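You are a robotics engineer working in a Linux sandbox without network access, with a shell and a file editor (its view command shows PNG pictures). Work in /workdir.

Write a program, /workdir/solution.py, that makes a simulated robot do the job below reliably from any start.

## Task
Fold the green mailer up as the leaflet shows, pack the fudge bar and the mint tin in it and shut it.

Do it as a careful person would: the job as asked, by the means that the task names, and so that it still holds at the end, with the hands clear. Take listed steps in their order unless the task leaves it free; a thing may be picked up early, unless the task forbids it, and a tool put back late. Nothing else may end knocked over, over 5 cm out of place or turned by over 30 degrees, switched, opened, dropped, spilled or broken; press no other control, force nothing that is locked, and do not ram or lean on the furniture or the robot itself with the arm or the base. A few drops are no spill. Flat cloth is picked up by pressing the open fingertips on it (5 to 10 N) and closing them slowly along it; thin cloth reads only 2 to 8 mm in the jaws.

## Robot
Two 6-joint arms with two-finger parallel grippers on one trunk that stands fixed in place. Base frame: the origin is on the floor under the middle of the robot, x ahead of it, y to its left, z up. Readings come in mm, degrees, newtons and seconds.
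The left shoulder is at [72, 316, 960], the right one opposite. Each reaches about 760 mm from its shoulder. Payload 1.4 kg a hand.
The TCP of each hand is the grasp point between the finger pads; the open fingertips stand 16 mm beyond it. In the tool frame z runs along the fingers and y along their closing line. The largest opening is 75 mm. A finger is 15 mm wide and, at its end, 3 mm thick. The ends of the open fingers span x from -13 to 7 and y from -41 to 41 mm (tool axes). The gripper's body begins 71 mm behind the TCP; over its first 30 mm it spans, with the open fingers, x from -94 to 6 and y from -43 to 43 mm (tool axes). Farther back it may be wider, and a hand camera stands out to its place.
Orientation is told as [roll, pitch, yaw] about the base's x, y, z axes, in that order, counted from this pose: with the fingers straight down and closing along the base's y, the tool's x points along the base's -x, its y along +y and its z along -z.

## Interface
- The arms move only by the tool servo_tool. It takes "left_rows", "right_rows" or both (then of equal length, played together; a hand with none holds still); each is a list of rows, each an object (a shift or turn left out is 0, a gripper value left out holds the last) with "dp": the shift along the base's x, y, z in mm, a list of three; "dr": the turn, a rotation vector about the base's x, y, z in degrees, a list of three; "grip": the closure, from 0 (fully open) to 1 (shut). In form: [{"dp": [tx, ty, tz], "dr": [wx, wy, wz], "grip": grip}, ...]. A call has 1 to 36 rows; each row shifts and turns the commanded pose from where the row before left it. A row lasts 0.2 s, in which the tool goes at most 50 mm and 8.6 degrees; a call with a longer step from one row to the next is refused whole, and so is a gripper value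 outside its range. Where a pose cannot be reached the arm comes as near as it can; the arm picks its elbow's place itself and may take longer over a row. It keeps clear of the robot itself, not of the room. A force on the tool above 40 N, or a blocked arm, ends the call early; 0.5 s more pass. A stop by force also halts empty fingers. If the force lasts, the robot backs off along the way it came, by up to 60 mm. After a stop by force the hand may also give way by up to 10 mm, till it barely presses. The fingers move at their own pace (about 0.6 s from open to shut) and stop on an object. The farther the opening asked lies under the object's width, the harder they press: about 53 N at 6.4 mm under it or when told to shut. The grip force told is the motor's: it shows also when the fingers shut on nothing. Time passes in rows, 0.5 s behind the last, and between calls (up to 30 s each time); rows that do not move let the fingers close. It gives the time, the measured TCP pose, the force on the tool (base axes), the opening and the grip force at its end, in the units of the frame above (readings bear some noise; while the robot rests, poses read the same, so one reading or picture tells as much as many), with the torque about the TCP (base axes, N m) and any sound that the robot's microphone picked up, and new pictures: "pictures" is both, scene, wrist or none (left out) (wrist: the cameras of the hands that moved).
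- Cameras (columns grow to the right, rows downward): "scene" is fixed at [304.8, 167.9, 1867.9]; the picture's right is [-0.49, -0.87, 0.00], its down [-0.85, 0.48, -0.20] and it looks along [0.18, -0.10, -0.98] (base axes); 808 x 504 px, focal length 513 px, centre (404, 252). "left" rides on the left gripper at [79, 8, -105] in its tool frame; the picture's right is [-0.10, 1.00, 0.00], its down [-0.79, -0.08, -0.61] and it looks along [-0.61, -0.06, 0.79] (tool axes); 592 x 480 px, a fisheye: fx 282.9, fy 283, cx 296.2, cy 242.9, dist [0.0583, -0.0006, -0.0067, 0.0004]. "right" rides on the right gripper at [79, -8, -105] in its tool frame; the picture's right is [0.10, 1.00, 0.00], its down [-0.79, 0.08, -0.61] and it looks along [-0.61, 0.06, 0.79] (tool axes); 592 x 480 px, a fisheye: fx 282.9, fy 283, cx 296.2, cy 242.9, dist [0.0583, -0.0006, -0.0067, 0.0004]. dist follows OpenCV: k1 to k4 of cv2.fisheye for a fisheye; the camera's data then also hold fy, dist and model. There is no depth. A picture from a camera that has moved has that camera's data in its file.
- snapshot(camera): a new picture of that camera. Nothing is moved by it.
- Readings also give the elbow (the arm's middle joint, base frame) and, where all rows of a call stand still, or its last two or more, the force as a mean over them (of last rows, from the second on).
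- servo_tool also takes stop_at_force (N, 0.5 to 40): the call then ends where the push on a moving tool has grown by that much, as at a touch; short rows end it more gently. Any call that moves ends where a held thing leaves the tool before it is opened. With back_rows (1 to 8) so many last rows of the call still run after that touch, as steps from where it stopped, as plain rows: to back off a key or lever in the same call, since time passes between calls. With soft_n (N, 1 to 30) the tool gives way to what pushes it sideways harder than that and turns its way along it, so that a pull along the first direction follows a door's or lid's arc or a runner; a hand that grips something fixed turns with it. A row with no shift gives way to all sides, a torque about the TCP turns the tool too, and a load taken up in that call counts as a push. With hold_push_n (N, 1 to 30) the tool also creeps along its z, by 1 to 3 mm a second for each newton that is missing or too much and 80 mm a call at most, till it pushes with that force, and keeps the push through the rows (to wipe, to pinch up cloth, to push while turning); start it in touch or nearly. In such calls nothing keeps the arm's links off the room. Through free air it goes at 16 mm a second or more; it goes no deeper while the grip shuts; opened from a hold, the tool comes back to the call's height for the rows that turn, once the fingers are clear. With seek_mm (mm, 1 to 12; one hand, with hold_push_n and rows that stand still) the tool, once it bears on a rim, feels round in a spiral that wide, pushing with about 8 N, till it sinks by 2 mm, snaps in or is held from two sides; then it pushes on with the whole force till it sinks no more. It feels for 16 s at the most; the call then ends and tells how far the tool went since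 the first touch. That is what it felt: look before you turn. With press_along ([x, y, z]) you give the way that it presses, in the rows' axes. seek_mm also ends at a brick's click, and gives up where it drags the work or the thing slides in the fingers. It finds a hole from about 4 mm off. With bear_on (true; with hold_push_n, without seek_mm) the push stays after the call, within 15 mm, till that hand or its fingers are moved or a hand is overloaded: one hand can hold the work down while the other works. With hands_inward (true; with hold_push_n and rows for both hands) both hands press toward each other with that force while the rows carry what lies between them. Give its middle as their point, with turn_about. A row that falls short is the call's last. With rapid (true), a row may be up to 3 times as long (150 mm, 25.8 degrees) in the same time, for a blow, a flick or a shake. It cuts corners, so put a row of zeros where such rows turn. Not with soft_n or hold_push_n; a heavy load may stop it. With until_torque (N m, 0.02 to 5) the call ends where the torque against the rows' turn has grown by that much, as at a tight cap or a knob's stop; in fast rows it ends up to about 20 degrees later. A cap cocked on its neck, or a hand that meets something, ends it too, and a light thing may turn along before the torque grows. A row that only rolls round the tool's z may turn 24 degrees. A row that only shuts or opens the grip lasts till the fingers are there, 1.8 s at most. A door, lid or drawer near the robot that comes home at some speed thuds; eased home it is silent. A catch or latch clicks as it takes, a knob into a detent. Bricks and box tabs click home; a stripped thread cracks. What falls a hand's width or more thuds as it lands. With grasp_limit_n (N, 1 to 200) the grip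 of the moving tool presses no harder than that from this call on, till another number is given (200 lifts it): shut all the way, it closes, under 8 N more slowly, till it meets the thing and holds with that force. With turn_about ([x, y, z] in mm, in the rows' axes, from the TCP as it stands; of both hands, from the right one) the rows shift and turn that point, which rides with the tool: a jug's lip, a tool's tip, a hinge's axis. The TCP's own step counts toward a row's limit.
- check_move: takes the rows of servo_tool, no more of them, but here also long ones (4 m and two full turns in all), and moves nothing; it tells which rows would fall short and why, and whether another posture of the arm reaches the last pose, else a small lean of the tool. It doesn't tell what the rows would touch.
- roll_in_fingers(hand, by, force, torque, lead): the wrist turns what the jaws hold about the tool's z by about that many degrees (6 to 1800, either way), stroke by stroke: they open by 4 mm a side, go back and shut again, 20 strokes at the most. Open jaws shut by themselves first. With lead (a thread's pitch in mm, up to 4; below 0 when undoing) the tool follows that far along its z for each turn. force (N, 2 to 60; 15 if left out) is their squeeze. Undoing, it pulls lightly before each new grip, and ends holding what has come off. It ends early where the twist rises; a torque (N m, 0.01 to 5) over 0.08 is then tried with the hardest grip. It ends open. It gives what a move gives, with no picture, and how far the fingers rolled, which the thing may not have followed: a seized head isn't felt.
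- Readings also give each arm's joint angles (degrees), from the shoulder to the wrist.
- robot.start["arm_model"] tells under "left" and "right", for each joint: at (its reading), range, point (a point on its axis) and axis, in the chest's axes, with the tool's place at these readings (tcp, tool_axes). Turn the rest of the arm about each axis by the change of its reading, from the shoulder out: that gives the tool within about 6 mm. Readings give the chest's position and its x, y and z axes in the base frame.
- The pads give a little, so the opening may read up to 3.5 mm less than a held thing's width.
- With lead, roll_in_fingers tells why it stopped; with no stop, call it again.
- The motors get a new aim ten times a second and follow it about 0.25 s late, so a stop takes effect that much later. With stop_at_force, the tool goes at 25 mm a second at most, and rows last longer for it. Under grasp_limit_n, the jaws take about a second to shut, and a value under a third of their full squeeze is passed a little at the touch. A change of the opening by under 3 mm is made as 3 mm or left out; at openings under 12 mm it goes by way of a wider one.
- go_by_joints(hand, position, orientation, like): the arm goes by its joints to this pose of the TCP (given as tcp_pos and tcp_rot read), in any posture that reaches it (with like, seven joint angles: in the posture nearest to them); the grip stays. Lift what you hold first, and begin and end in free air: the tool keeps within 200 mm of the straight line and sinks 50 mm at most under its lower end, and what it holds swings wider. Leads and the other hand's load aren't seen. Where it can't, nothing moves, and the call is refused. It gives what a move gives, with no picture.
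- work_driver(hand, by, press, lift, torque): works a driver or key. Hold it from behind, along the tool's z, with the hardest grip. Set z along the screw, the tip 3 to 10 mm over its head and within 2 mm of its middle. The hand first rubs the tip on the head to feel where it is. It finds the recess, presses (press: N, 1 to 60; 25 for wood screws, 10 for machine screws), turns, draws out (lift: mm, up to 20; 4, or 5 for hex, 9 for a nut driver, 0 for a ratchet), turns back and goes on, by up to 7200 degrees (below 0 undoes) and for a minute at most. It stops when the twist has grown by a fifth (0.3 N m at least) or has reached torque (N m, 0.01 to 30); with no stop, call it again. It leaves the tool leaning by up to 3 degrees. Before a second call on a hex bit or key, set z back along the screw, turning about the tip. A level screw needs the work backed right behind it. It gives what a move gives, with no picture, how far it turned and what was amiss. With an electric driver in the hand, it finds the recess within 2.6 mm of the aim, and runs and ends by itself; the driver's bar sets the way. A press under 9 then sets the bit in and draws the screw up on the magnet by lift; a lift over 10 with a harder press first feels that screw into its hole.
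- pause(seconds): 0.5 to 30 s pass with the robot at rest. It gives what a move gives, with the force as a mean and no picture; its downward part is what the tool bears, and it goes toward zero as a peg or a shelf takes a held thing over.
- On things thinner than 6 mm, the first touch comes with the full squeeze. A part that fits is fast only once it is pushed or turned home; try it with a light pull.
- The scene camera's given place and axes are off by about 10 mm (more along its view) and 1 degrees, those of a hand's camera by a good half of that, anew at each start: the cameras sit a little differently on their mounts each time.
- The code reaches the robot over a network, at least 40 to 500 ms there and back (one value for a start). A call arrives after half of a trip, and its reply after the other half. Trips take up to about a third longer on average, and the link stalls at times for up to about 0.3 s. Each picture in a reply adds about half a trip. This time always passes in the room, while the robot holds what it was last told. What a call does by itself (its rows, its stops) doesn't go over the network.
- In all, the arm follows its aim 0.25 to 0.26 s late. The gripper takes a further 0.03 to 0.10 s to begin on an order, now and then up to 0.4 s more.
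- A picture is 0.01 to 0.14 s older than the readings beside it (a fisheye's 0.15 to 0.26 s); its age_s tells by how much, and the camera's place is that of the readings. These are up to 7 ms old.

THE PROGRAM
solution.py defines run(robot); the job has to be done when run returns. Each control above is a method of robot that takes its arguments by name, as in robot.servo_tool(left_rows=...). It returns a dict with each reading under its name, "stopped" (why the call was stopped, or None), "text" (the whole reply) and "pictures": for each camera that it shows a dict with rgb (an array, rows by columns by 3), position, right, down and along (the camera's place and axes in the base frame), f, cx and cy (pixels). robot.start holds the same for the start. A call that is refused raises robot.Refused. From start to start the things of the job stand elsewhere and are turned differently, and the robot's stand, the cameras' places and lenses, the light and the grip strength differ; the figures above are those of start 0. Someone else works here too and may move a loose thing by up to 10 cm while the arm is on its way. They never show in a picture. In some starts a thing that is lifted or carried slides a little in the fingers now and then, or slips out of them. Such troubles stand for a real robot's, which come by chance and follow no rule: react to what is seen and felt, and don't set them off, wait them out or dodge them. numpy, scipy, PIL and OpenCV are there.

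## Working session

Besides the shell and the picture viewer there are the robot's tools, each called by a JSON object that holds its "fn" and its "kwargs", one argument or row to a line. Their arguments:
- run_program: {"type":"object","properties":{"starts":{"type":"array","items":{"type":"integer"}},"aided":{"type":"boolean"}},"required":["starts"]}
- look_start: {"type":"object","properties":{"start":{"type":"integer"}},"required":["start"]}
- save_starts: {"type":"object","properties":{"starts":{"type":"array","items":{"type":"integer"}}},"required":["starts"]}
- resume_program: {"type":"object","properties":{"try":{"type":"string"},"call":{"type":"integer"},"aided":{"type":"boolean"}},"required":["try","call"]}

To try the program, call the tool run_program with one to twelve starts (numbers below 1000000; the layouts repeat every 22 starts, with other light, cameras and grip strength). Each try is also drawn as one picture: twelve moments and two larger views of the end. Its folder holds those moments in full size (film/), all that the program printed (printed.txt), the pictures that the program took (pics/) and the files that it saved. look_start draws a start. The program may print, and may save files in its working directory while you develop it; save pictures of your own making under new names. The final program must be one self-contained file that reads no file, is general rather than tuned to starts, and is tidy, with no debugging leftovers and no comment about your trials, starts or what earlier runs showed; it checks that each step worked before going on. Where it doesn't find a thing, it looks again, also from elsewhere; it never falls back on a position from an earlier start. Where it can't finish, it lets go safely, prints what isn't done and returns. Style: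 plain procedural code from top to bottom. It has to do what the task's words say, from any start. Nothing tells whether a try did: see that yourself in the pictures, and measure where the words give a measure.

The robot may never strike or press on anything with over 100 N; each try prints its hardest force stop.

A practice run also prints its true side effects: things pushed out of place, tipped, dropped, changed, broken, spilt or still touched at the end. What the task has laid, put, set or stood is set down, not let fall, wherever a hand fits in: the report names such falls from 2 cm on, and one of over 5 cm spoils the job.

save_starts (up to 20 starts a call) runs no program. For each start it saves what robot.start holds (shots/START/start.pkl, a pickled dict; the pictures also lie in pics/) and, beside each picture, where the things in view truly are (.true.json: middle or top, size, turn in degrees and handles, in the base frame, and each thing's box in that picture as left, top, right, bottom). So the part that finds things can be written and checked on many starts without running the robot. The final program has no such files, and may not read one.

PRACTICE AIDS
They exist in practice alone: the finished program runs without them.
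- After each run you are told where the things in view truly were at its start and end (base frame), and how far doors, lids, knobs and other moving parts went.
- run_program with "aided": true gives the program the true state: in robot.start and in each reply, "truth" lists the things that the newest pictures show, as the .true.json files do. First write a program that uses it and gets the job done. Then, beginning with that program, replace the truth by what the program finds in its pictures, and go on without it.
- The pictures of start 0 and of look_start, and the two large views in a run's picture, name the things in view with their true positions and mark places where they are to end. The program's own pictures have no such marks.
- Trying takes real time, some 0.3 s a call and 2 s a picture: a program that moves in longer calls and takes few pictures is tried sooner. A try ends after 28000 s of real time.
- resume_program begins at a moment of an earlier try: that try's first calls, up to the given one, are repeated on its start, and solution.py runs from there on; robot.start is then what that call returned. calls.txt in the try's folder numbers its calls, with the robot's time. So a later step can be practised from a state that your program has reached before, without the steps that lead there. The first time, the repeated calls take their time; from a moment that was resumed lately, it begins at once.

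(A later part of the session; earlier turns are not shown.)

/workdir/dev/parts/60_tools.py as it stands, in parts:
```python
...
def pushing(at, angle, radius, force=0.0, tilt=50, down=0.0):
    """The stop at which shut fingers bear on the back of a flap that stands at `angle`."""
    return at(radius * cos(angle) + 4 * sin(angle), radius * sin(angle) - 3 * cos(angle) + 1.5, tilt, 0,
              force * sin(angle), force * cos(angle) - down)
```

```bash
cd /workdir
cat dev/parts/60_tools.py dev/parts/70_walls.py dev/parts/72_ears.py dev/driver.py
```

```text
# ---------------------------------------------------------------- holding the mailer down, and lifting a flap

def planned(hand, stops):
    """A few postures along the stops, and how much room they leave to the joints' limits and the robot itself."""
    first = posture(hand, stops[0])
    track = None if first is None else straight_track(hand, stops, 250, 100, (first, stops[0][2], stops[0][3]))
    if track is None:
        return None, -np.inf
    away = posture(OTHER[hand], rest_pose(OTHER[hand]))
    return track, min(min(2 * joint_margin(rig.arms[hand], joints), self_clearance(hand, joints, opening, away))
                      for joints, opening, _ in track)


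def hold_stops(point, axes, force):
    point = point - vec(0, 0, min(axes[2] @ (x, y, 0) for x in (-5, 6) for y in (-3, 3)))
    return [stop(point + vec(0, 0, 25), axes, 0), stop(point, axes, 0), stop(point, axes, 0, (0, 0, -force))]


def plan_hold(hand, points, other_track, obstacles, force=11):
    """The best way to press a shut hand on one of the points, clear of the other hand's track and of the obstacles."""
    arm, other = rig.arms[hand], rig.arms[OTHER[hand]]
    others = np.vstack([arm_balls(OTHER[hand], joints, opening) for joints, opening, _ in other_track])
    other_radii = np.tile(other.radii, len(other_track))
    best = (None, -np.inf)
    for point in points:
        for heading in range(-90, 91, 30):
            for lean in (0, 20, 40):
                for back in (-15, 5, 25):
                    stops = hold_stops(point, tool_axes(heading, SIDE[hand] * lean, back), force)
                    joints = posture(hand, stops[1])
                    if joints is not None:
                        balls = arm_balls(hand, joints, 0)
                        room = min(2 * joint_margin(arm, joints), self_clearance(hand, joints, 0, other_track[0][0]),
                                   least_distance(balls, arm.radii, others, other_radii),
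                                   8 + least_distance(arm_balls(hand, joints + arm.offsets, 0) + arm.shift, arm.radii, obstacles, 0))
                        score = min(room, 30) - 0.1 * lean - 0.05 * abs(back) - 0.02 * abs(heading)
                        if score > best[1]:
                            best = stops, score
    return best


def hold_down(hand, stops):
    travel(hand, stops[0])
    move(hand, stops[1:], 50)


def let_up(hand, height=30):
    position, axes = aimed_pose(hand)
    move(hand, [stop(position, axes), stop(position + vec(0, 0, height), axes)], 100)


def flap_frame(crease, outward, flip, back=0.0):
    """Gives stops for the outer fingertip in the upright plane that runs from a point of a crease toward `outward`."""
    out = yawed(outward)[:, 0]

    def at(distance, height, tilt, opening, push=0.0, lift=0.0):
        axes = tool_axes(outward + 90 * flip, flip * tilt, back)
        point = vec(*crease[:2], height) + distance * out
        return stop(point + axes[:, 1] * flip * opening / 2, axes, opening, vec(0, 0, lift) - push * out)

    return at


def work(hand, stops, speed=80, turn=32, hold=0.0):
    """Take a hand through the stops while the other one, which holds the mailer down, leans against its push."""
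    track, other = straight_track(hand, stops, speed, turn), rig.arms[OTHER[hand]]
    if track is None:
        raise Failed(f"the {hand} hand can't reach its path")
    track += track[-1:] * round(hold / 0.2)
    bracing = [(other.posture, other.opening, vec(*-0.5 * force[:2], other.force[2])) for _, _, force in track]
    return play({hand: track, OTHER[hand]: bracing})


def lift_stops(at, length, angle, push=10):
    """Set a fingertip against a flat flap's edge, carry the edge up by friction, and let it go."""
    stops = [at(length + 12, 25, 6, 40), at(length + 12, 0, 6, 40, 0, -3), at(length, 0, 6, 40, 4, -4),
             at(length, 0, 6, 40, push, -4)]
    for a in np.linspace(0, angle, 7)[1:]:
        stops.append(at(length * cos(a), length * sin(a) + 0.5, 6 - 0.85 * a, 40, push * cos(a) + 2 * sin(a), 2 * cos(a) - push * sin(a)))
    return stops + [stop(*stops[-1][:3]), at(length + 15, length * sin(angle), 10, 40)]


def lift_edge(hand, stops):
    travel(hand, stops[0])
    move(hand, stops[1:2], 60, hold=0.2)
    work(hand, stops[2:4], 40, hold=0.2)
    work(hand, stops[4:-2], 90, hold=1)
    work(hand, stops[-2:], 120)


def pushing(at, angle, radius, force=0.0, tilt=50, down=0.0):
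    """The stop at which shut fingers bear on the back of a flap that stands at `angle`."""
    return at(radius * cos(angle) + 4 * sin(angle), radius * sin(angle) - 3 * cos(angle) + 1.5, tilt, 0,
              force * sin(angle), force * cos(angle) - down)


# ---------------------------------------------------------------- the front and back walls

def hands_by_side():
    """The hands on the front's side and on the lid's side, and the u of the line along which both work."""
    lid_left = cos(box.place[2]) > 0
    return ("right", "left", -25) if lid_left else ("left", "right", 25)


def across(hand, u, v, toward):
    """Stops in the plane across the crease at v; `toward` is 1 for the lid's side and -1 for the front's."""
    return flap_frame(on_box(u, v, 0), box.place[2] + 90 * toward, SIDE[hand])


def holding(hand, u, v, lean, back=0.0, force=18):
    """Stops that press on the flat card with the wrist leaning to the hand's own side."""
    return hold_stops(on_box(u, v, CARD), tool_axes(wrap(4 * box.place[2]) / 4, SIDE[hand] * lean, back), force)


def rock_floor_up():
    """Hold the back wall down and lift the front edge, so that the back crease keeps the blank off the table."""
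    front, back, u = hands_by_side()
    hold_down(back, holding(back, u, 105, 25, force=20))
    lift_edge(front, lift_stops(across(front, u, FLOOR_V, -1), FRONT_EDGE + FLOOR_V, 30))


def start_front_wall():
    front, back, u = hands_by_side()
    at = across(front, u, -FLOOR_V, -1)
    move(front, [at(WALL + 20, 30, 50, 0), at(WALL + 14, 5, 50, 0), at(WALL - 15, 4, 50, 0)], 100)
    let_up(back)
    stops = holding(back, u, 12, 20)
    move(back, stops[:1])
    move(back, stops[1:], 50)
    work(front, [pushing(at, a, 47, 6) for a in (25, 50)], 100, hold=0.6)
    work(front, [at(80, 25, 50, 0), at(80, 70, 50, 0)], 100)
    let_up(back, 50)


def fold_back_wall():
    front, back, u = hands_by_side()
    at, length = across(back, u, FLOOR_V, 1), TUCK_EDGE - FLOOR_V
    travel(back, at(length + 20, 40, 50, 0))
    hold_down(front, holding(front, u, -35, 51, force=22))
    move(back, [at(length + 14, 5, 50, 0), at(length - 16, 5, 50, 0)])
    work(back, [pushing(at, a, 212, 1.5) for a in (15, 30, 45, 60, 75, 90)], 180, hold=1.2)
    work(back, [pushing(at, a, 212, 0, tilt) for a, tilt in ((70, 50), (50, 52), (32, 60))] + [at(150, 45, 68, 0)], 200)
    work(back, [pushing(at, 45, 48, 0, 68)] + [pushing(at, a, 48, 6, 78 - a / 5) for a in (65, 85, 105, 122)], 120)
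    work(back, [pushing(at, 141, 48, 11, down=2)], 60, hold=5)
    work(back, [pushing(at, a, 48, 0, 60) for a in (120, 95, 72)] + [at(90, 40, 60, 0)], 100)
    let_up(front, 50)


def fold_front_wall():
    front, back, u = hands_by_side()
    at = across(front, -0.7 * u, -FLOOR_V, -1)
    move(front, [at(WALL + 25, 55, 58, 0)], 100)
    hold_down(back, holding(back, 1.1 * u, 12, 3, 17))
    move(front, [at(WALL + 14, 4, 58, 0), at(WALL - 15, 4, 58, 0)], 100)
    work(front, [pushing(at, a, 47, 6, 56 + a / 16) for a in (25, 45, 65, 85, 105, 122)], 100)
    work(front, [pushing(at, 141, 47, 10, 64, 2)], 60, hold=5)
    work(front, [pushing(at, a, 47, 0, 58) for a in (120, 95, 70)] + [at(75, 60, 50, 0)], 100)
    let_up(back, 80)
    rest(front)


def turn_box(goal):
    """Take the mailer by its front wall and set it at the goal."""
    _, hand, u = hands_by_side()
    angle = box.folds["front"] + 6

    def grasp(place, height, above=0.0):
        axes = tool_axes(place[2] + 90 + 90 * SIDE[hand], SIDE[hand] * (angle - 90), 24)
        return stop(placed(place, vec(1.6 * u, -FLOOR_V - 38 * cos(angle), 38 * sin(angle) + height)) - above * axes[:, 2], axes)

    move(hand, [stop(*grasp(box.place, 0, 42)[:2], 50), grasp(box.place, 0)], 100)
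    set_opening(hand, 0, 1.2, grasp_limit_n=15)
    way = [box.place + share * vec(*(goal - box.place)[:2], wrap(goal[2] - box.place[2])) for share in np.linspace(0, 1, 9)]
    move(hand, [grasp(place, 3) for place in way] + [grasp(goal, 0)], 100, 40)
    set_opening(hand, 50)
    move(hand, [grasp(goal, 0, 45)], 100)
    rest(hand)


# ---------------------------------------------------------------- the ears and the side walls

def bearing(name, point, folds, axes, force=0.0, gap=4.0):
    """The stop at which shut fingers bear on the outside of a panel, at a point of the flat blank, with these folds."""
    turn, origin = panel_frames(box.place, {**box.folds, **folds})[name]
    return stop(turn @ vec(*point, -gap) + origin, axes, 0, force * turn[:, 2])


def box_axes(hand, lean, back, heading=0.0):
    """Tool axes for the mailer with its lid away from the robot; lean and heading count toward the hand's own side."""
    return tool_axes(box.place[2] + 90 - SIDE[hand] * heading, SIDE[hand] * lean, back)


def fold_ear(hand, end):
    """Sweep an ear round as far as it goes and hold it there, so that it stays at about a right angle."""
    name, s = f"{hand} {end} ear", SIDE[hand]
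    if end == "back":
        point, approach, gap = (s * (EAR_U + 38), FLOOR_V + 24), on_box(s * 175, 90, 45), 14
        leans, backs = (55, 55, 55, 50, 45, 40, 36), (0, 0, 5, 20, 32, 36, 38)
    else:
        point, approach, gap = (s * (EAR_U + 38), -FLOOR_V - 26), on_box(s * 165, -100, 70), 30
        leans, backs = (35, 35, 35, 35, 30, 25, 22), (5, 5, 10, 15, 20, 22, 22)
    axes = [box_axes(hand, lean, back) for lean, back in zip(leans, backs)]
    travel(hand, stop(approach, axes[0], 0))
    move(hand, [bearing(name, point, {name: 0}, axes[0], gap=gap)], 100)
    work(hand, [bearing(name, point, {name: a}, tool, 2.5) for a, tool in zip((0, 25, 50, 75, 100, 120), axes)], 100)
    work(hand, [bearing(name, point, {name: 142}, axes[-1], 4)], 60, hold=4)
    work(hand, [bearing(name, point, {name: a}, axes[4]) for a in (110, 80, 55)], 100)


def side_frame(hand, v=0.0, back=0.0):
    return flap_frame(on_box(SIDE[hand] * FLOOR_U, v, 0), box.place[2] + 90 - 90 * SIDE[hand], SIDE[hand], back)


def roll_side_wall(hand):
    """Raise the outer wall, roll the inner wall over the ears, and pinch the two together."""
    s, length = SIDE[hand], SIDE_EDGE - FLOOR_U
    at = side_frame(hand, -10)

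    def crank(outer, roll, radius, lean, back, force, opening=0):
        folds = {hand + " outer": outer, hand + " top": roll / 2, hand + " inner": roll / 2}
        position, axes, _, push = bearing(hand + " inner", (s * (163 + radius), -10), folds, box_axes(hand, lean, back), force, 3)
        return stop(position - s * axes[:, 1] * opening / 2, axes, opening, push)

    def astride(inner, outer, height, down=0.0):
        return stop(on_box(s * (inner + outer) / 2, -10, height), box_axes(hand, 0, 18), outer - inner, (0, 0, -down))

    work(hand, [at(length + 20, 25, 50, 0), at(length + 14, 4, 50, 0), at(length - 16, 4, 50, 0)], 100)
    work(hand, [crank(a, 0, 44, 50, back, 2) for a, back in ((15, 0), (35, 0), (55, 5), (75, 10), (92, 15))], 130)
    work(hand, [crank(92, roll, 40, lean, 18, 5, opening) for roll, lean, opening in ((25, 35, 0), (45, 18, 0), (65, 5, 18), (80, 0, 50))], 80)
    work(hand, [astride(51, 103, 62, 6), astride(53, 103, 40, 8), astride(56, 102, 16, 6)], 60, hold=0.4)
    work(hand, [astride(70, 99, 15, 2), astride(81, 97, 15)], 20)
    return set_opening(hand, 0, 1.2, grasp_limit_n=30)


"""dev harness: builds the program from parts, logs every call with the truth, saves state for resume"""
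import sys,os,glob,types,pickle,time,traceback; import numpy as np, cv2
np.set_printoptions(precision=1,suppress=True,linewidth=200)
def source(): return ''.join(open(f).read() for f in sorted(glob.glob('/workdir/dev/parts/*.py')))
def build():
    M=types.ModuleType('main'); src=source(); exec(compile(src,'main','exec'),M.__dict__); M._src=src; return M
def short(n): return {'floor':'floor','front':'F','back':'B','lid':'L','tuck':'T'}.get(n) or ''.join(w[0] for w in n.split())
NAME={'front wall':'front','back wall':'back','lid':'lid','tuck':'tuck','tuck flap':'tuck','lid tuck':'tuck'}
for h in('left','right'): NAME.update({f'{h} front ear':f'{h} front ear',f'{h} back ear':f'{h} back ear',f'{h} lid wing':f'{h} wing',f'{h} outer wall':f'{h} outer',f'{h} wall top':f'{h} top',f'{h} inner wall':f'{h} inner'})
fm=lambda v,f='%.0f':','.join(f%x for x in v)
D=types.SimpleNamespace(n=0,folds={},place=None,gauge=None,items={},fresh=set(),tilt=0,z=0,shown={})
def P(*a): print(*a,file=open('log.txt','a'))
def note(r):
    D.fresh=set()
    for t in r.get('truth') or []:
        n=t['name']
        if n=='green mailer': D.place=np.array([*t['centre'][:2],t['yaw']],float); D.tilt=t['tilt']; D.z=t['centre'][2]-741; D.fresh.add('floor')
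        elif 'now' in t and n.startswith('green mailer'):
            k=NAME.get(n[13:],n[13:]); D.folds[k]=t['now']; D.fresh.add(k)
        elif n in('fudge bar','mint tin'): D.items[n]=np.array([*t['centre'][:2],t['yaw'],t['centre'][2]-749,t['tilt']],float)
class Wrap:
    def __init__(s,robot): s.r=robot; s.start=robot.start; s.Refused=robot.Refused
    def __getattr__(s,k):
        f=getattr(s.r,k)
        def call(**kw):
            r=f(**kw); D.n+=1; note(r); D.last=r; return r
        return call
def to_cal(p):
    a,b=D.gauge; d=b[2]-a[2]; c,s=np.cos(np.radians(d)),np.sin(np.radians(d)); return np.r_[b[:2]+np.array([[c,-s],[s,c]])@(p[:2]-a[:2]),p[2]+d]
def attach(M,robot,resume=None):
    note(robot.start); W=Wrap(robot); open('program.py','w').write(M._src)
    if resume:
        rig,box,d=pickle.load(open(resume,'rb')); M.rig.__dict__.update(rig); M.box.__dict__.update(box); D.__dict__.update(d); note(robot.start); M.rig.robot=W; M.rig.reply=robot.start
    play=M.play
    def logged(tracks,**k):
        fr=sys._getframe(1)
        while fr.f_code.co_name in('move','travel','set_opening','rest','work','hold_down','let_up','move_both'): fr=fr.f_back
        try: r=play(tracks,**k)
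        finally:
            Y=M.yawed(M.box.place[2]); R=M.rig.reply
            ch=[f'{short(n)}={a:.0f}' for n,a in D.folds.items() if abs(a-D.shown.get(n,0))>1.5]; D.shown.update({n:a for n,a in D.folds.items() if abs(a-D.shown.get(n,0))>1.5})
            pl=fm(D.place)+('/z%.0f,t%.0f'%(D.z,D.tilt) if D.tilt or D.z else '') if D.place is not None else ''
            if pl!=D.shown.get('pl'): ch.insert(0,'box'+pl); D.shown['pl']=pl
            for n,p in D.items.items():
                if fm(p)!=D.shown.get(n): ch.append(n[:4]+fm(p)); D.shown[n]=fm(p)
            P('%d %s:%d'%(D.n,fr.f_code.co_name,fr.f_lineno),*['%s @%s e%s F%s w%.0f'%(h[0],fm((M.pose_now(h)[0]-M.on_box(0,0,0))@Y),fm((M.pose_now(h)[0]-M.aimed_pose(h)[0])@Y),fm(np.array(R[h+'_wrist_force'])@Y),M.width_now(h)) for h in tracks],*ch,(R['stopped'] or '')[:80],*[l[:90] for l in R['text'].split('\n') if 'sound' in l or 'reach' in l or 'heard' in l])
        return r
    M.play=logged; return W
def save(M,tag):
    rig={k:v for k,v in M.rig.__dict__.items() if k not in('robot','reply')}; d={k:v for k,v in D.__dict__.items() if k!='last'}
    pickle.dump((rig,dict(M.box.__dict__),d),open(f'{tag}.pkl','wb')); P(f'== {tag} call {D.n} t={M.rig.reply["t"]:.0f}')
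def use_truth(M):
    def locate(*a,**k):
        M.box.place=to_cal(D.place); M.box.folds.update({n:a for n,a in D.folds.items() if n in M.PANELS})
        M.rig.items={n:to_cal(p) for n,p in D.items.items()}
    M.locate=locate; locate()
def snap(M,tag,*cams):
    for c in cams:
        r=M.rig.robot.snapshot(camera=c); cv2.imwrite(f'{tag}_{c}.png',r['pictures'][c]['rgb'][...,::-1])
def begin(robot,G,resume=None,truth=True):
    M=build(); W=attach(M,robot,resume and f'/workdir/runs/{resume}.pkl')
    if not resume:
        M.get_ready(W); views=M.calibrate(); M.map_table(views); pickle.dump(views,open('views.pkl','wb'))
        if D.place is not None: D.gauge=(D.place.copy(),M.box.place.copy())
        P('gauge',D.gauge,len(views),M.rig.table)
        for h,a in M.rig.arms.items(): P(h,a.offsets,a.shift,a.tip_shift,a.camera[0]-a.mount[0])
    if truth: use_truth(M)
    if not resume: save(M,'cal')
    G.update({k:v for k,v in M.__dict__.items() if k[0]!='_' and k!='run'}); return M
def offline(state,G):
    M=build(); rig,box,d=pickle.load(open(f'/workdir/runs/{state}.pkl','rb')); M.rig.__dict__.update(rig); M.box.__dict__.update(box); D.__dict__.update(d)
    G.update({k:v for k,v in M.__dict__.items() if k[0]!='_' and k!='run'}); return M
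```

```bash
cd /workdir; cat dev/sim.py; cat dev/kin.py
```

```text
"""own mujoco stand-in for the robot (no pictures)"""
import sys,os,json,pickle,types,glob; sys.path.insert(0,'/workdir/dev')
import numpy as np, mujoco, cv2
from scipy.spatial.transform import Rotation as Rot
def build(extra=()):
    M=types.ModuleType('main'); exec(compile(''.join(open(f).read() for f in sorted(glob.glob('/workdir/dev/parts/*.py'))),'main','exec'),M.__dict__); return M
f3=lambda v:' '.join('%.6g'%x for x in np.ravel(v))
def quat(R): x,y,z,w=Rot.from_matrix(R).as_quat(); return f3([w,x,y,z])
KP=np.array([80,80,80,40,15,15.]); KD=np.array([5,5,5,1.5,.6,.4]); FR=np.array([.35,.45,.35,.08,.06,.04])
class Sim:
    class Refused(Exception): pass
    def __init__(s,M,n=10,place=None,folds=None,items=None,mu=.7,mucard=.45,mutable=.5,k=1.,frac=.6,edge=200,seed=0):
        s.M=M; st=pickle.load(open(f'/workdir/shots/{n}/start.pkl','rb')); T={t['name']:t for t in json.load(open(f'/workdir/shots/{n}/pics/000_scene.true.json'))['things']}
        s.start=st; M.rig.robot=s; s.arm={h:M.load_arm(h) for h in M.HANDS}; s.frac=frac
        pl=lambda t:[*t['centre'][:2],t['yaw']]
        place=pl(T['green mailer']) if place is None else place
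        items=items or {k_:pl(T[k_]) if k_ in T else [400,d,0] for k_,d in(('fudge bar',450),('mint tin',-450))}
        mesh=[];
        def mg(name,P,extra=''): mesh.append(f'<mesh name="{name}" vertex="{f3(np.array(P)/1e3)}"/>'); return f'<geom name="{name}" type="mesh" mesh="{name}" {extra}/>'
        def panel(nm):
            p=M.PANELS[nm]; o=p.outline; lo,hi=o.min(0),o.max(0); ar=cv2.contourArea(o[:,:2].astype(np.float32)); ex=f'mass="{ar*.5e-6}" friction="{mucard}" contype="1" conaffinity="1" rgba=".2 .6 .35 1"'
            g=f'<geom name="{nm}" type="box" pos="{f3((lo+hi)/2e3)}" size="{f3((hi-lo)[:2]/2e3)} .0015" {ex}/>' if len(o)==4 else mg(nm,np.r_[o+[0,0,1.5],o-[0,0,1.5]],ex)
            if p.parent:
                L=np.ptp(o@p.axis); j=f'<joint name="{nm}" pos="{f3(p.pivot/1e3)}" axis="{f3(p.axis)}" range="0 140" stiffness="{k*L*1.5e-3/13*57.3}" damping="{L*3e-5}" armature="4e-5" solreflimit=".004 1" solimplimit=".99 .999 .001"/>'
                hd=f'<body name="{nm}">'+j
            else: hd=f'<body name="{nm}" pos="{place[0]/1e3} {place[1]/1e3} 0" euler="0 0 {place[2]}"><freejoint name="floor"/>'
            return hd+g+''.join(panel(c) for c in M.PANELS if M.PANELS[c].parent==nm)+'</body>'
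        def arm(h):
            a=s.arm[h]; x=''; ct='contype="2" conaffinity="1"'; tcp=a.tip-16*a.tool[:,2]; ms=[.5,1.4,1.,.4,.35,.6]
            for i in range(6):
                com=(a.points[i]+(a.points[i+1] if i<5 else tcp))/2e3
                x+=f'<body name="{h}{i}" gravcomp="1"><inertial pos="{f3(com)}" mass="{ms[i]}" diaginertia="{f3([ms[i]*.003]*3)}"/><joint name="{h}{i}" pos="{f3(a.points[i]/1e3)}" axis="{f3(a.axes[i])}" damping="{KD[i]}" armature="{.03 if i<3 else .003}" frictionloss="{FR[i]}" solimpfriction=".99 .999 .001"/>'
                if i<5: x+=''.join(f'<geom name="{h[0]}link{i}_{j}" type="sphere" pos="{f3(c/1e3)}" size="{(r-8)/1e3}" {ct} rgba=".9 .9 .9 1"/>' for j,(c,l,r) in enumerate(zip(a.centres,a.links,a.radii)) if l==i)
            cy=-8*M.SIDE[h]; col=f'{ct} friction="{mu}" rgba="{".3 .3 .6" if h=="left" else ".6 .3 .3"} 1"'
            x+=f'<body name="{h}tool" gravcomp="1" pos="{f3(tcp/1e3)}" quat="{quat(a.tool)}"><inertial pos="-.04 0 -.08" mass=".1" diaginertia="1e-4 1e-4 1e-4"/>'
            x+=f'<geom name="{h[0]}plate" type="box" pos="-.047 0 -.071" size=".053 .048 .014" {col}/><geom name="{h[0]}motor" type="cylinder" pos="-.044 0 -.135" size=".031 .055" {col}/><geom name="{h[0]}mbox" type="box" pos="-.085 0 -.1" size=".016 .026 .016" {col}/>'
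            x+=f'<geom name="{h[0]}bar" type="capsule" fromto="-.01 0 -.12 .075 {cy/1e3} -.12" size=".009" {col}/><geom name="{h[0]}cam" type="sphere" pos=".087 {cy/1e3} -.116" size=".018" {col}/>'
            for g in(-1,1):
                sec=[(16,-5,3,3),(0,-18,5,3),(-22,-40,12,4),(-35,-60,17,4),(-47,-94,21,8),(-57,-94,25,12)]; P=lambda z,x0,t,t2:[(6,0,z),(6,g*t,z),(x0,0,z),(x0,g*t2,z)]
                x+=f'<body name="{h}f{g}" gravcomp="1"><inertial pos="0 0 -.03" mass=".05" diaginertia="2e-5 2e-5 2e-5"/><joint name="{h}f{g}" type="slide" axis="0 {g} 0" range="0 .0375" damping="60" armature=".5"/>'
                x+=''.join(mg(f'{h[0]}f{g:+d}_{j}',P(*sec[j])+P(*sec[j+1]),col+' condim="4"') for j in range(5))+'</body>'
            return x+'</body>'*7
        body=panel('floor')+arm('left')+arm('right')
        for nm,L in(('fudge bar',85),('mint tin',76)): p=items[nm]; body+=f'<body name="{nm}" pos="{p[0]/1e3} {p[1]/1e3} {.009+(p[3]/1e3 if len(p)>3 else 0)}" euler="0 0 {p[2]}"><freejoint name="{nm}"/><geom name="{nm}" type="box" size="{L/2e3} .024 .009" mass=".05" contype="1" conaffinity="1" rgba="{".8 .1 .1" if L>80 else "1 1 1"} 1"/></body>'
        eq=''.join(f'<joint joint1="{h}f1" joint2="{h}f-1" solref=".004 1" solimp=".99 .999 .001"/>' for h in M.HANDS)
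        ex=''.join(f'<exclude body1="{h} outer" body2="{h} inner"/><exclude body1="floor" body2="{h} inner"/>' for h in M.HANDS)
        act=''.join(''.join(f'<position joint="{h}{i}" kp="{KP[i]}"/>' for i in range(6))+f'<position joint="{h}f1" kp="16000" forcerange="-90 90"/>' for h in M.HANDS)
        s.m=m=mujoco.MjModel.from_xml_string(f'<mujoco><option timestep=".002" cone="elliptic" impratio="10" integrator="implicitfast"><flag multiccd="enable"/></option><default><geom solref=".004 1" solimp=".98 .999 .0005"/></default><asset>{"".join(mesh)}</asset><worldbody><geom name="table" type="box" pos="{edge/1e3+.35} 0 -.02" size=".35 .7 .02" friction="{mutable}" rgba=".85 .7 .45 1"/>{body}</worldbody><equality>{eq}</equality><contact>{ex}</contact><actuator>{act}</actuator></mujoco>')
        s.d=d=mujoco.MjData(m); s.names=[n_ for n_ in M.PANELS if n_!='floor']; s.adr=np.array([m.joint(n_).qposadr[0] for n_ in s.names]); s.jid=np.array([m.joint(n_).id for n_ in s.names])
        s.ja={h:m.joint(h+'0').qposadr[0] for h in M.HANDS}; s.cmd={h:s.arm[h].zero.copy() for h in M.HANDS}; s.open={h:75. for h in M.HANDS}; s.gc=dict(s.open); s.lock=set(); s.t=0
        for i,h in enumerate(M.HANDS): d.qpos[s.ja[h]+6:s.ja[h]+8]=.0375; d.ctrl[7*i+6]=.0375
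        s.k0=m.jnt_stiffness[s.jid].copy(); s.top=np.zeros(len(s.names))
        for n_,a in (folds or {}).items():
            if n_!='floor' and a>2: i=s.adr[s.names.index(n_)]; d.qpos[i]=m.qpos_spring[i]=np.radians(a); s.top[s.names.index(n_)]=max(a/.58,a+18)
        s.peak=np.zeros(len(s.names)); s.touch={}; s.frames=[]; s.sound=''; s.film=None; s.step(s.cmd,s.cmd,.4); s.start=dict(st,**s.reply())
    def step(s,a,b,T):
        m,d,M=s.m,s.d,s.M; n=round(T/.02)
        for j in range(n):
            for i,h in enumerate(M.HANDS):
                d.ctrl[7*i:7*i+6]=np.radians(a[h]+(b[h]-a[h])*(j+1)/n-s.arm[h].zero)
                s.gc[h]+=np.clip((s.open[h] if s.open[h]>0 else -8)-s.gc[h],-2.5,2.5); d.ctrl[7*i+6]=s.gc[h]/2e3
            mujoco.mj_step(m,d,10); q=np.degrees(d.qpos[s.adr]); r=np.degrees(m.qpos_spring[s.adr])
            s.top=np.maximum(s.top,q); r=np.maximum(r,.42*(q-14)); r+=np.maximum(0,np.minimum(s.frac*q,q-14)-r)*.02/1.2; r-=np.maximum(0,r-q-9)*.02/1.2; m.jnt_stiffness[s.jid]=s.k0*13*np.maximum(1,s.top/13)**.15/np.maximum(13,.42*s.top+7)
            for h in M.HANDS:
                i=[s.names.index(f'{h} {x}') for x in('outer','top','inner')]
                if h not in s.lock and q[i[0]]>80:
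                    R=d.body('floor').xmat.reshape(3,3); bi=d.body(h+' inner'); e=R.T@(bi.xpos+bi.xmat.reshape(3,3)@[M.SIDE[h]*.225,0,.0015]-d.body('floor').xpos)*1e3
                    if abs(e[0])>85 and e[2]<8: s.lock.add(h); s.sound+=' sound: a click'
                if h in s.lock: r[i]=90; m.jnt_stiffness[s.jid[i]]=3
            m.qpos_spring[s.adr]=np.radians(r); s.peak=np.maximum(s.peak,q)
            if j%2==0:
                f=np.zeros(6)
                for ci,(g1,g2) in enumerate(d.contact.geom):
                    if s.inner and m.geom_contype[g1]==m.geom_contype[g2]==1 and 'table' not in(m.geom(g1).name,m.geom(g2).name):
                        mujoco.mj_contactForce(m,d,ci,f); key=short(m.geom(g1).name)+'~'+short(m.geom(g2).name); s.touch[key]=max(s.touch.get(key,0),f[0])
                    if (m.geom_contype[g1]==2)!=(m.geom_contype[g2]==2):
                        if m.geom_contype[g2]==2: g1,g2=g2,g1
                        mujoco.mj_contactForce(m,d,ci,f); key=m.geom(g1).name+'>'+short(m.geom(g2).name); s.touch[key]=max(s.touch.get(key,0),f[0])
        s.t+=T
    def q(s,h): return s.arm[h].zero+np.degrees(s.d.qpos[s.ja[h]:s.ja[h]+6])
    def servo_tool(s,left_rows=None,right_rows=None,grasp_limit_n=None,**k):
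        M=s.M; rows={h:r for h,r in (('left',left_rows),('right',right_rows)) if r}; s.sound=''; s.guard=99
        for h in rows:
            if grasp_limit_n: s.m.actuator_forcerange[7*M.HANDS.index(h)+6]=[-2*min(45,grasp_limit_n),90]
        for i in range(len(next(iter(rows.values())))):
            old=dict(s.cmd)
            for h,R in rows.items():
                row=R[i]; assert np.linalg.norm(row['dp'])<=50 and np.linalg.norm(row['dr'])<=8.6,row
                p,Q=M.model_pose(s.arm[h],s.cmd[h]); Q2=M.rotation(row['dr'])@Q
                s.cmd[h]=M.solve_joints(s.arm[h],(p+row['dp']+16*(Q2[:,2]-Q[:,2]),Q2),s.cmd[h]) if np.abs(row['dp']+row['dr']).max()>1e-6 else s.cmd[h]
                if s.cmd[h] is None: s.cmd[h]=old[h]; s.sound+=' LIMIT'
                if 'grip' in row: s.open[h]=75*(1-row['grip'])
            s.step(old,s.cmd,.2)
            for h in rows: s.guard=min(s.guard,M.self_clearance(h,s.cmd[h],s.open[h],s.cmd[M.OTHER[h]]))
            if s.film and s.film[0]<=s.t<=s.film[1] and round(s.t/.2)%s.film[2]==0: s.shot()
        s.step(s.cmd,s.cmd,.6); return s.reply()
    def pause(s,seconds): s.step(s.cmd,s.cmd,seconds); return s.reply()
    def snapshot(s,camera): return s.reply()
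    def place(s,nm='floor'):
        b=s.d.body(nm); R=b.xmat.reshape(3,3); return np.array([*b.xpos[:2]*1e3,np.degrees(np.arctan2(R[1,0],R[0,0]))]),b.xpos[2]*1e3,np.degrees(np.arccos(min(1,R[2,2])))
    def folds(s): return dict(zip(s.names,np.degrees(s.d.qpos[s.adr])))
    def reply(s):
        r={'stopped':None,'text':s.sound,'pictures':{},'t':s.t}
        for h in s.M.HANDS:
            q=s.q(h); r[h+'_joint angles']=np.insert(q,2,0); r[h+'_width']=s.d.qpos[s.ja[h]+6]*2e3; r[h+'_wrist_force']=np.zeros(3)
        return r
    def shot(s,views=None,W=330,H=260):
        m,d=s.m,s.d; (x,y,yaw),_,_=s.place(); out=[]
        for (az,el,dist,*c) in views or s.views:
            Y=s.M.yawed(yaw); c=np.array([x,y,0])+Y@(c or [0,0,60]); f=-Y@s.M.yawed(az)@[np.cos(np.radians(el)),0,np.sin(np.radians(el))]; r=np.cross(f,[0,0,1]); r/=np.linalg.norm(r); dn=np.cross(f,r)
            u,v=np.meshgrid(np.arange(W)-W/2,np.arange(H)-H/2); V=f+(u[...,None]*r+v[...,None]*dn)/(W*1.5); V/=np.linalg.norm(V,axis=-1,keepdims=True)
            gid=np.zeros(W*H,np.int32); dd=np.zeros(W*H); nn=np.zeros(W*H*3); mujoco.mj_multiRay(m,d,(c-f*dist)/1e3,V.ravel(),None,1,-1,gid,dd,nn,W*H,3.)
            L=np.array([.3,.5,.81]); im=m.geom_rgba[gid,:3]*(.62+.38*nn.reshape(-1,3)@L)[:,None]; im[gid<0]=.85; im=im.reshape(H,W,3); g=m.geom_bodyid[gid].reshape(H,W)
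            im[1:,1:][(g[1:,1:]!=g[:-1,1:])|(g[1:,1:]!=g[1:,:-1])]*=.4; im=(im[...,::-1]*255).astype(np.uint8).copy(); cv2.putText(im,'%.1f'%s.t,(3,14),0,.45,(0,0,0)); out.append(im)
        s.frames+=out
    views=[(-60,25,620)]; inner=False
    def save(s,fn='/tmp/s.png',cols=4):
        F=s.frames+[s.frames[0]*0]*(-len(s.frames)%cols); cv2.imwrite(fn,np.vstack([np.hstack(F[i:i+cols]) for i in range(0,len(F),cols)]))
def short(n): return {'floor':'floor','table':'table','front':'F','back':'B','lid':'L','tuck':'T'}.get(n) or ''.join(w[0] for w in n.split())
def setup(M,S,noise=0,verbose=True,seed=0,shots=False):
    """wire the program to the stand-in: truth instead of vision, log after each call"""
    rng=np.random.default_rng(seed); M.rig.robot=S; M.rig.reply=S.start; M.rig.arms={h:M.load_arm(h) for h in M.HANDS}; M.rig.fixtures=np.zeros((0,3)); M.rig.items={}
    for a in M.rig.arms.values(): a.shift=rng.normal(0,noise,3)*[1,1,.7]
    def locate(*a,**k):
        M.box.place=S.place()[0]; M.box.folds=S.folds()
    M.locate=locate; locate(); play=M.play
    def logged(tracks,**k):
        S.touch={}; S.peak*=0; before=S.folds(); r=play(tracks,**k); fr=sys._getframe(1)
        while fr.f_code.co_name in('move','travel','set_opening','rest','work','hold_down','let_up','move_both'): fr=fr.f_back
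        p,z,tl=S.place(); F=S.folds()
        if verbose: print('%.0f %s:%d'%(S.t,fr.f_code.co_name,fr.f_lineno),*['%s e%s w%.0f'%(h[0],','.join('%.0f'%x for x in (M.pose_now(h)[0]-M.aimed_pose(h)[0])@M.yawed(p[2])),M.width_now(h)) for h in tracks],'box%.0f,%.0f,%.0f'%tuple(p)+('/z%.0f,t%.0f'%(z,tl) if tl>1 or z>1 else ''),
            *[f'{short(n)}={F[n]:.0f}'+(f'^{pk:.0f}' if pk>max(F[n],before[n])+3 else '') for n,pk in zip(S.names,S.peak) if abs(F[n]-before[n])>1.5 or pk>before[n]+4],'|',*[f'{k_}:{v:.0f}' for k_,v in S.touch.items() if v>.3],S.sound,'GUARD%.0f'%S.guard if S.guard<4 else '')
        if shots: S.shot()
        return r
    M.play=logged
"""kinematic dry run: reach, joint margin and guard clearance of stage functions"""
import sys; sys.path.insert(0,'/workdir/dev')
import pickle,types,numpy as np
from driver import build
def make(place,folds={},n=4):
    M=build(); st=pickle.load(open(f'/workdir/shots/{n}/start.pkl','rb')); M.get_ready(types.SimpleNamespace(start=st)); M.rig.fixtures=np.zeros((0,3))
    M.box.place=np.array(place,float); M.box.folds.update(folds); M.rig.reply=dict(st); M.worst={}
    def play(tracks,**k):
        fr=sys._getframe(1)
        while fr.f_code.co_name in('move','travel','set_opening','rest','work','hold_down','let_up','move_both','lift_edge'): fr=fr.f_back
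        for i in range(max(map(len,tracks.values()))):
            for h,t in tracks.items():
                a=M.rig.arms[h]; a.posture,a.opening,a.force=t[min(i,len(t)-1)]; a.aim=M.leaning_in(a,a.posture,a.force)
                M.rig.reply[h+'_joint angles']=np.insert(a.posture,2,0); M.rig.reply[h+'_width']=a.opening
            for h in tracks:
                a=M.rig.arms[h]; w=M.worst.setdefault(fr.f_code.co_name,[99,0,99,0])
                jm,sc=M.joint_margin(a,a.aim),M.self_clearance(h,a.aim,a.opening)
                if jm<w[0]: w[:2]=jm,'%s%d'%(h[0],np.argmin(np.minimum(a.aim-a.limits[:,0],a.limits[:,1]-a.aim))+1)
                if sc<w[2]: w[2:]=sc,fr.f_lineno
        return ''
    M.play=play; M.locate=lambda *a,**k:None
    for h in M.HANDS: a=M.rig.arms[h]; a.aim=a.posture=M.posture(h,M.rest_pose(h))
    return M
def attempt(M,f,*a):
    M.worst={}
    try: f(*a)
    except M.Failed as e:
        tb=e.__traceback__; L=[]
        while tb: L.append(tb.tb_lineno); tb=tb.tb_next
        return 'FAIL%s'%L[1:3]
    return ' '.join('j%.0f%s/g%.0f'%(w[0],w[1],w[2]) for w in M.worst.values())
```

```bash
cd /workdir; cat runs/036_start4/solution.py; cut -c1-220 runs/035_start4/log.txt | sed -n 1,200p | cut -c1-170 | tail -75
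```

```text
import sys; sys.path.insert(0,'/workdir/dev')
from driver import *
def run(robot):
    M=begin(robot,globals(),'029_start4/under')
    h,o='left','right'; u=25
    at=across(h,-18,-FLOOR_V,-1)
    work(h,[at(WALL-15,5,50,0)]+[pushing(at,a,50,6) for a in(25,45,65,85,105)],100)
    for f,dn in((10,2),(12,12),(14,22),(16,30)):
        work(h,[pushing(at,122,50,6),pushing(at,145,50,f,45,dn)],80,hold=4.4)
        work(h,[pushing(at,a,50) for a in(120,95,70)],100)
    let_up(o,20); move(h,[at(70,70,45,0)]); P('band')
    # push back from inside with the holder, then forward again
    move(h,[at(WALL+25,40,50,0)])
    hold_down(o,holding(o,u,12,20))
    for back in (60,35):
        move(h,[at(40,80,30,0),at(-20,80,30,0),at(-20,50,30,0)]+[at(50*cos(a)-6*sin(a),50*sin(a)+6*cos(a),10,0,-3*sin(a),-3*cos(a)) for a in range(90,back-1,-15)],100,hold=1)
        move(h,[at(0,75,10,0),at(70,75,40,0)],100)
        move(h,[at(80,12,50,0),pushing(at,30,45)]+[pushing(at,a,45,4) for a in(60,80,97)],100,hold=.4)
        move(h,[pushing(at,60,45)],100)
75 lift_edge:876 l @26,-114,89 e1,1,-3 F4,-1,0 w40 r @28,110,-0 e3,5,-5 F-2,2,19 w0 box392,29,176/z6,t6 B=6 F=0 
76 start_front_wall:994 l @20,-112,4 e-5,-8,0 F-2,-3,3 w0 
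77 start_front_wall:995 r @26,107,33 e1,2,-1 F-4,-2,-2 w0 
78 start_front_wall:997 r @25,12,33 e0,0,4 F3,2,0 w0 
79 start_front_wall:998 r @26,14,-0 e1,2,-4 F-2,0,17 w0 box392,29,176 F=14 
80 start_front_wall:999 l @22,-88,36 e-3,1,1 F-0,-3,-3 w0 r @26,13,1 e1,1,-3 F-1,3,15 w0 F=48 
81 start_front_wall:1000 l @28,-135,66 e3,2,-4 F-0,0,-4 w0 r @26,14,0 e1,2,-4 F-1,1,17 w0 F=22 
82 start_front_wall:1001 r @27,14,52 e2,2,-2 F3,3,-0 w0 box392,29,177/z1,t1 B=7 
83 fold_back_wall:1007 r @25,307,43 e-0,-1,3 F-3,1,-0 w0 box392,29,177/z8,t7 
84 fold_back_wall:1008 l @24,-33,31 e-1,2,1 F0,0,1 w0 
85 fold_back_wall:1008 l @27,-36,4 e2,-1,-2 F-0,-1,20 w0 box392,29,177 
86 fold_back_wall:1009 r @27,272,4 e2,1,-1 F-3,2,-1 w0 
87 fold_back_wall:1010 r @28,61,218 e3,0,4 F2,1,-1 w0 l @27,-34,4 e2,1,-1 F-1,-1,19 w0 L=11 B=82 T=4 
88 fold_back_wall:1011 r @25,207,47 e-0,1,2 F3,-2,2 w0 l @27,-35,4 e2,0,-2 F-0,-1,19 w0 L=1 B=36 T=1 
89 fold_back_wall:1012 r @30,38,36 e5,4,-8 F3,5,3 w0 l @28,-34,4 e3,1,-1 F-2,-4,18 w0 B=120 
90 fold_back_wall:1013 r @31,27,27 e6,6,-7 F1,7,7 w0 l @28,-34,4 e3,1,-1 F-1,-4,18 w0 rbe=-7 B=138 lbe=-7 
91 fold_back_wall:1014 r @27,146,41 e2,-0,1 F4,-2,2 w0 l @27,-35,4 e2,0,-1 F-1,-1,19 w0 rbe=-1 B=77 
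92 fold_back_wall:1015 l @26,-33,55 e1,2,-1 F-2,1,-3 w0 lbe=-1 
93 fold_front_wall:1021 l @-16,-143,55 e1,1,-0 F2,1,-1 w0 
94 fold_front_wall:1022 r @27,10,34 e-1,-2,4 F-2,-1,2 w0 
95 fold_front_wall:1022 r @31,15,2 e4,3,-3 F1,0,18 w0 
96 fold_front_wall:1023 l @-19,-107,4 e-2,-3,0 F-0,-0,1 w0 
97 fold_front_wall:1024 l @-21,-39,37 e-4,-4,-6 F-5,-6,-1 w0 r @33,13,3 e5,1,-2 F-0,1,15 w0 box392,26,175 F=115 
98 fold_front_wall:1025 l @-20,-28,27 e-3,-5,-6 F-1,-7,8 w0 r @33,13,2 e6,1,-2 F1,3,16 w0 rfe=-7 F=138 lfe=-7 
99 fold_front_wall:1026 l @-16,-129,57 e2,2,-3 F-4,-1,-4 w0 r @32,15,2 e4,3,-3 F2,3,17 w0 rfe=-1 F=80 lfe=-1 
100 fold_front_wall:1027 r @28,15,81 e1,3,-4 F0,1,-3 w0 
101 fold_front_wall:1028 l @117,-288,189 e-2,2,-1 F-1,0,-2 w0 
102 turn_box:1040 r @41,-61,44 e1,-2,6 F-0,-0,1 w50 
103 turn_box:1041 r @41,-59,40 e1,-0,2 F1,-1,0 w3 box392,27,175/z1,t0 B=74 F=86 
104 turn_box:1043 r @40,75,41 e-3,-2,3 F-1,-0,-0 w3 box408,-3,-92/z2,t1 B=72 F=84 
105 turn_box:1044 r @43,76,40 e-1,-0,2 F1,-1,0 w50 box409,-3,-92 F=80 
106 turn_box:1045 r @44,95,78 e-0,0,-1 F-0,-1,-2 w50 
107 turn_box:1046 r @86,369,189 e1,-1,-1 F0,-1,-3 w50 
== B call 107 t=281
108 run:8 r @30,-15,34 e-0,-0,3 F-1,1,0 w0 
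109 run:8 r @35,-20,1 e5,-5,-5 F4,-3,20 w0 
110 fold_ear:1072 l @-175,88,46 e-0,-2,1 F-1,1,0 w0 
111 fold_ear:1073 l @-128,78,15 e-0,-1,-5 F-1,3,-0 w0 
112 fold_ear:1074 l @-73,30,33 e3,-0,-2 F0,1,1 w0 r @34,-20,2 e4,-5,-4 F6,-2,19 w0 lbe=120 
113 fold_ear:1075 l @-60,42,37 e3,4,4 F-1,-1,1 w0 r @34,-21,1 e4,-6,-5 F5,-0,19 w0 B=63 lbe=143 
114 fold_ear:1076 l @-115,36,32 e1,-1,-1 F1,-1,1 w0 r @35,-19,2 e5,-4,-4 F4,-3,19 w0 lbe=82 
115 fold_ear:1072 l @-164,-101,68 e1,-1,-2 F1,-1,0 w0 
116 fold_ear:1073 l @-127,-94,23 e1,-2,1 F-2,2,1 w0 
117 fold_ear:1074 l @-73,-31,30 e3,-5,-3 F-3,-1,-0 w0 r @34,-19,2 e4,-4,-4 F5,-6,19 w0 lfe=130 
118 fold_ear:1075 l @-57,-45,27 e7,-12,-5 F-1,2,-1 w0 r @35,-19,1 e5,-4,-5 F2,-3,18 w0 F=72 lfe=162 
119 fold_ear:1076 l @-115,-35,29 e1,-1,-3 F2,2,0 w0 r @34,-20,2 e4,-5,-4 F5,-2,21 w0 lfe=94 
== ears call 119 t=319
120 lift_edge:872 l @-214,-11,28 e3,-1,0 F0,-1,0 w40 
121 lift_edge:873 l @-216,-14,3 e1,-4,1 F0,1,8 w40 
122 lift_edge:874 l @-201,-14,4 e4,-4,2 F-6,1,3 w40 r @33,-20,2 e3,-5,-4 F6,-3,18 w0 box409,-3,-91 
123 lift_edge:875 l @-164,-15,56 e27,-5,-0 F-2,-1,0 w40 r @34,-20,2 e4,-5,-4 F7,-2,18 w0 li=-2 lt=4 
124 lift_edge:876 l @-218,-11,64 e2,-1,-2 F1,3,0 w40 r @35,-20,2 e5,-5,-4 F4,-3,19 w0 
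== lift call 124 t=331
125 roll_side_wall:1096 l @-222,-7,4 e-13,3,-0 F-11,1,4 w0 r @34,-20,2 e5,-5,-4 F3,-2,18 w0 
126 roll_side_wall:1097 l @-90,-12,115 e4,-2,-0 F-2,3,-1 w0 r @34,-21,1 e4,-5,-5 F5,-1,20 w0 li=7 lbe=86 lo=84 lt=16 
127 roll_side_wall:1098 l @-67,-14,76 e6,-4,-4 F-3,-5,3 w50 r @34,-20,2 e4,-5,-4 F4,-1,18 w0 F=70 li=15 lbe=109 lo=96 lt=61 lfe=114 
128 roll_side_wall:1099 l @-65,-12,51 e14,-2,35 F-4,-5,23 w48 r @34,-20,1 e4,-5,-5 F4,-3,18 w0 li=76 lo=99 lt=31 lfe=121 
129 roll_side_wall:1100 l @-69,-12,53 e20,-2,38 F-5,-5,19 w39 r @34,-20,1 e4,-5,-5 F4,-3,18 w0 li=105 lbe=106 lt=5 lfe=115 
130 roll_side_wall:1101 l @-80,-11,52 e9,-1,37 F-2,-2,20 w27 F=69 li=121 lbe=90 lo=90 lt=10 lfe=90 
force: 25.9
left_joint angles: [33.8, 32.0, 0.0, 104.1, 28.8, 98.8, 33.4]
left_elbow: [193.1, 211.2, 1183.9]
right_tcp_pos: [389.4, -40.8, 752.7]
right_tcp_rot: [21.3, -16.6, -11.6]
right_wrist_force: [-2.2, -2.9, 18.3]
right_mean force: [-1.8, -3.23, 17.61]
right_moment: [0.11, 0.0, 0.03]
right_width: 0.0
right_finger_force: 39.2
right_joint angles: [32.5, 36.6, 0.0, 116.8, 0.2, 85.7, 41.9]
right_elbow: [210.0, -204.8, 1171.8]
left joints allow a turn about the tool's z of: [160.0, -80.0]
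chest position: [-0.7, 0.2, 960.0]
chest axes: [[1.0, 0.0, 0.0007], [0.0, 1.0, 0.0], [-0.0007, 0.0, 1.0]]
== side call 130 t=354
```

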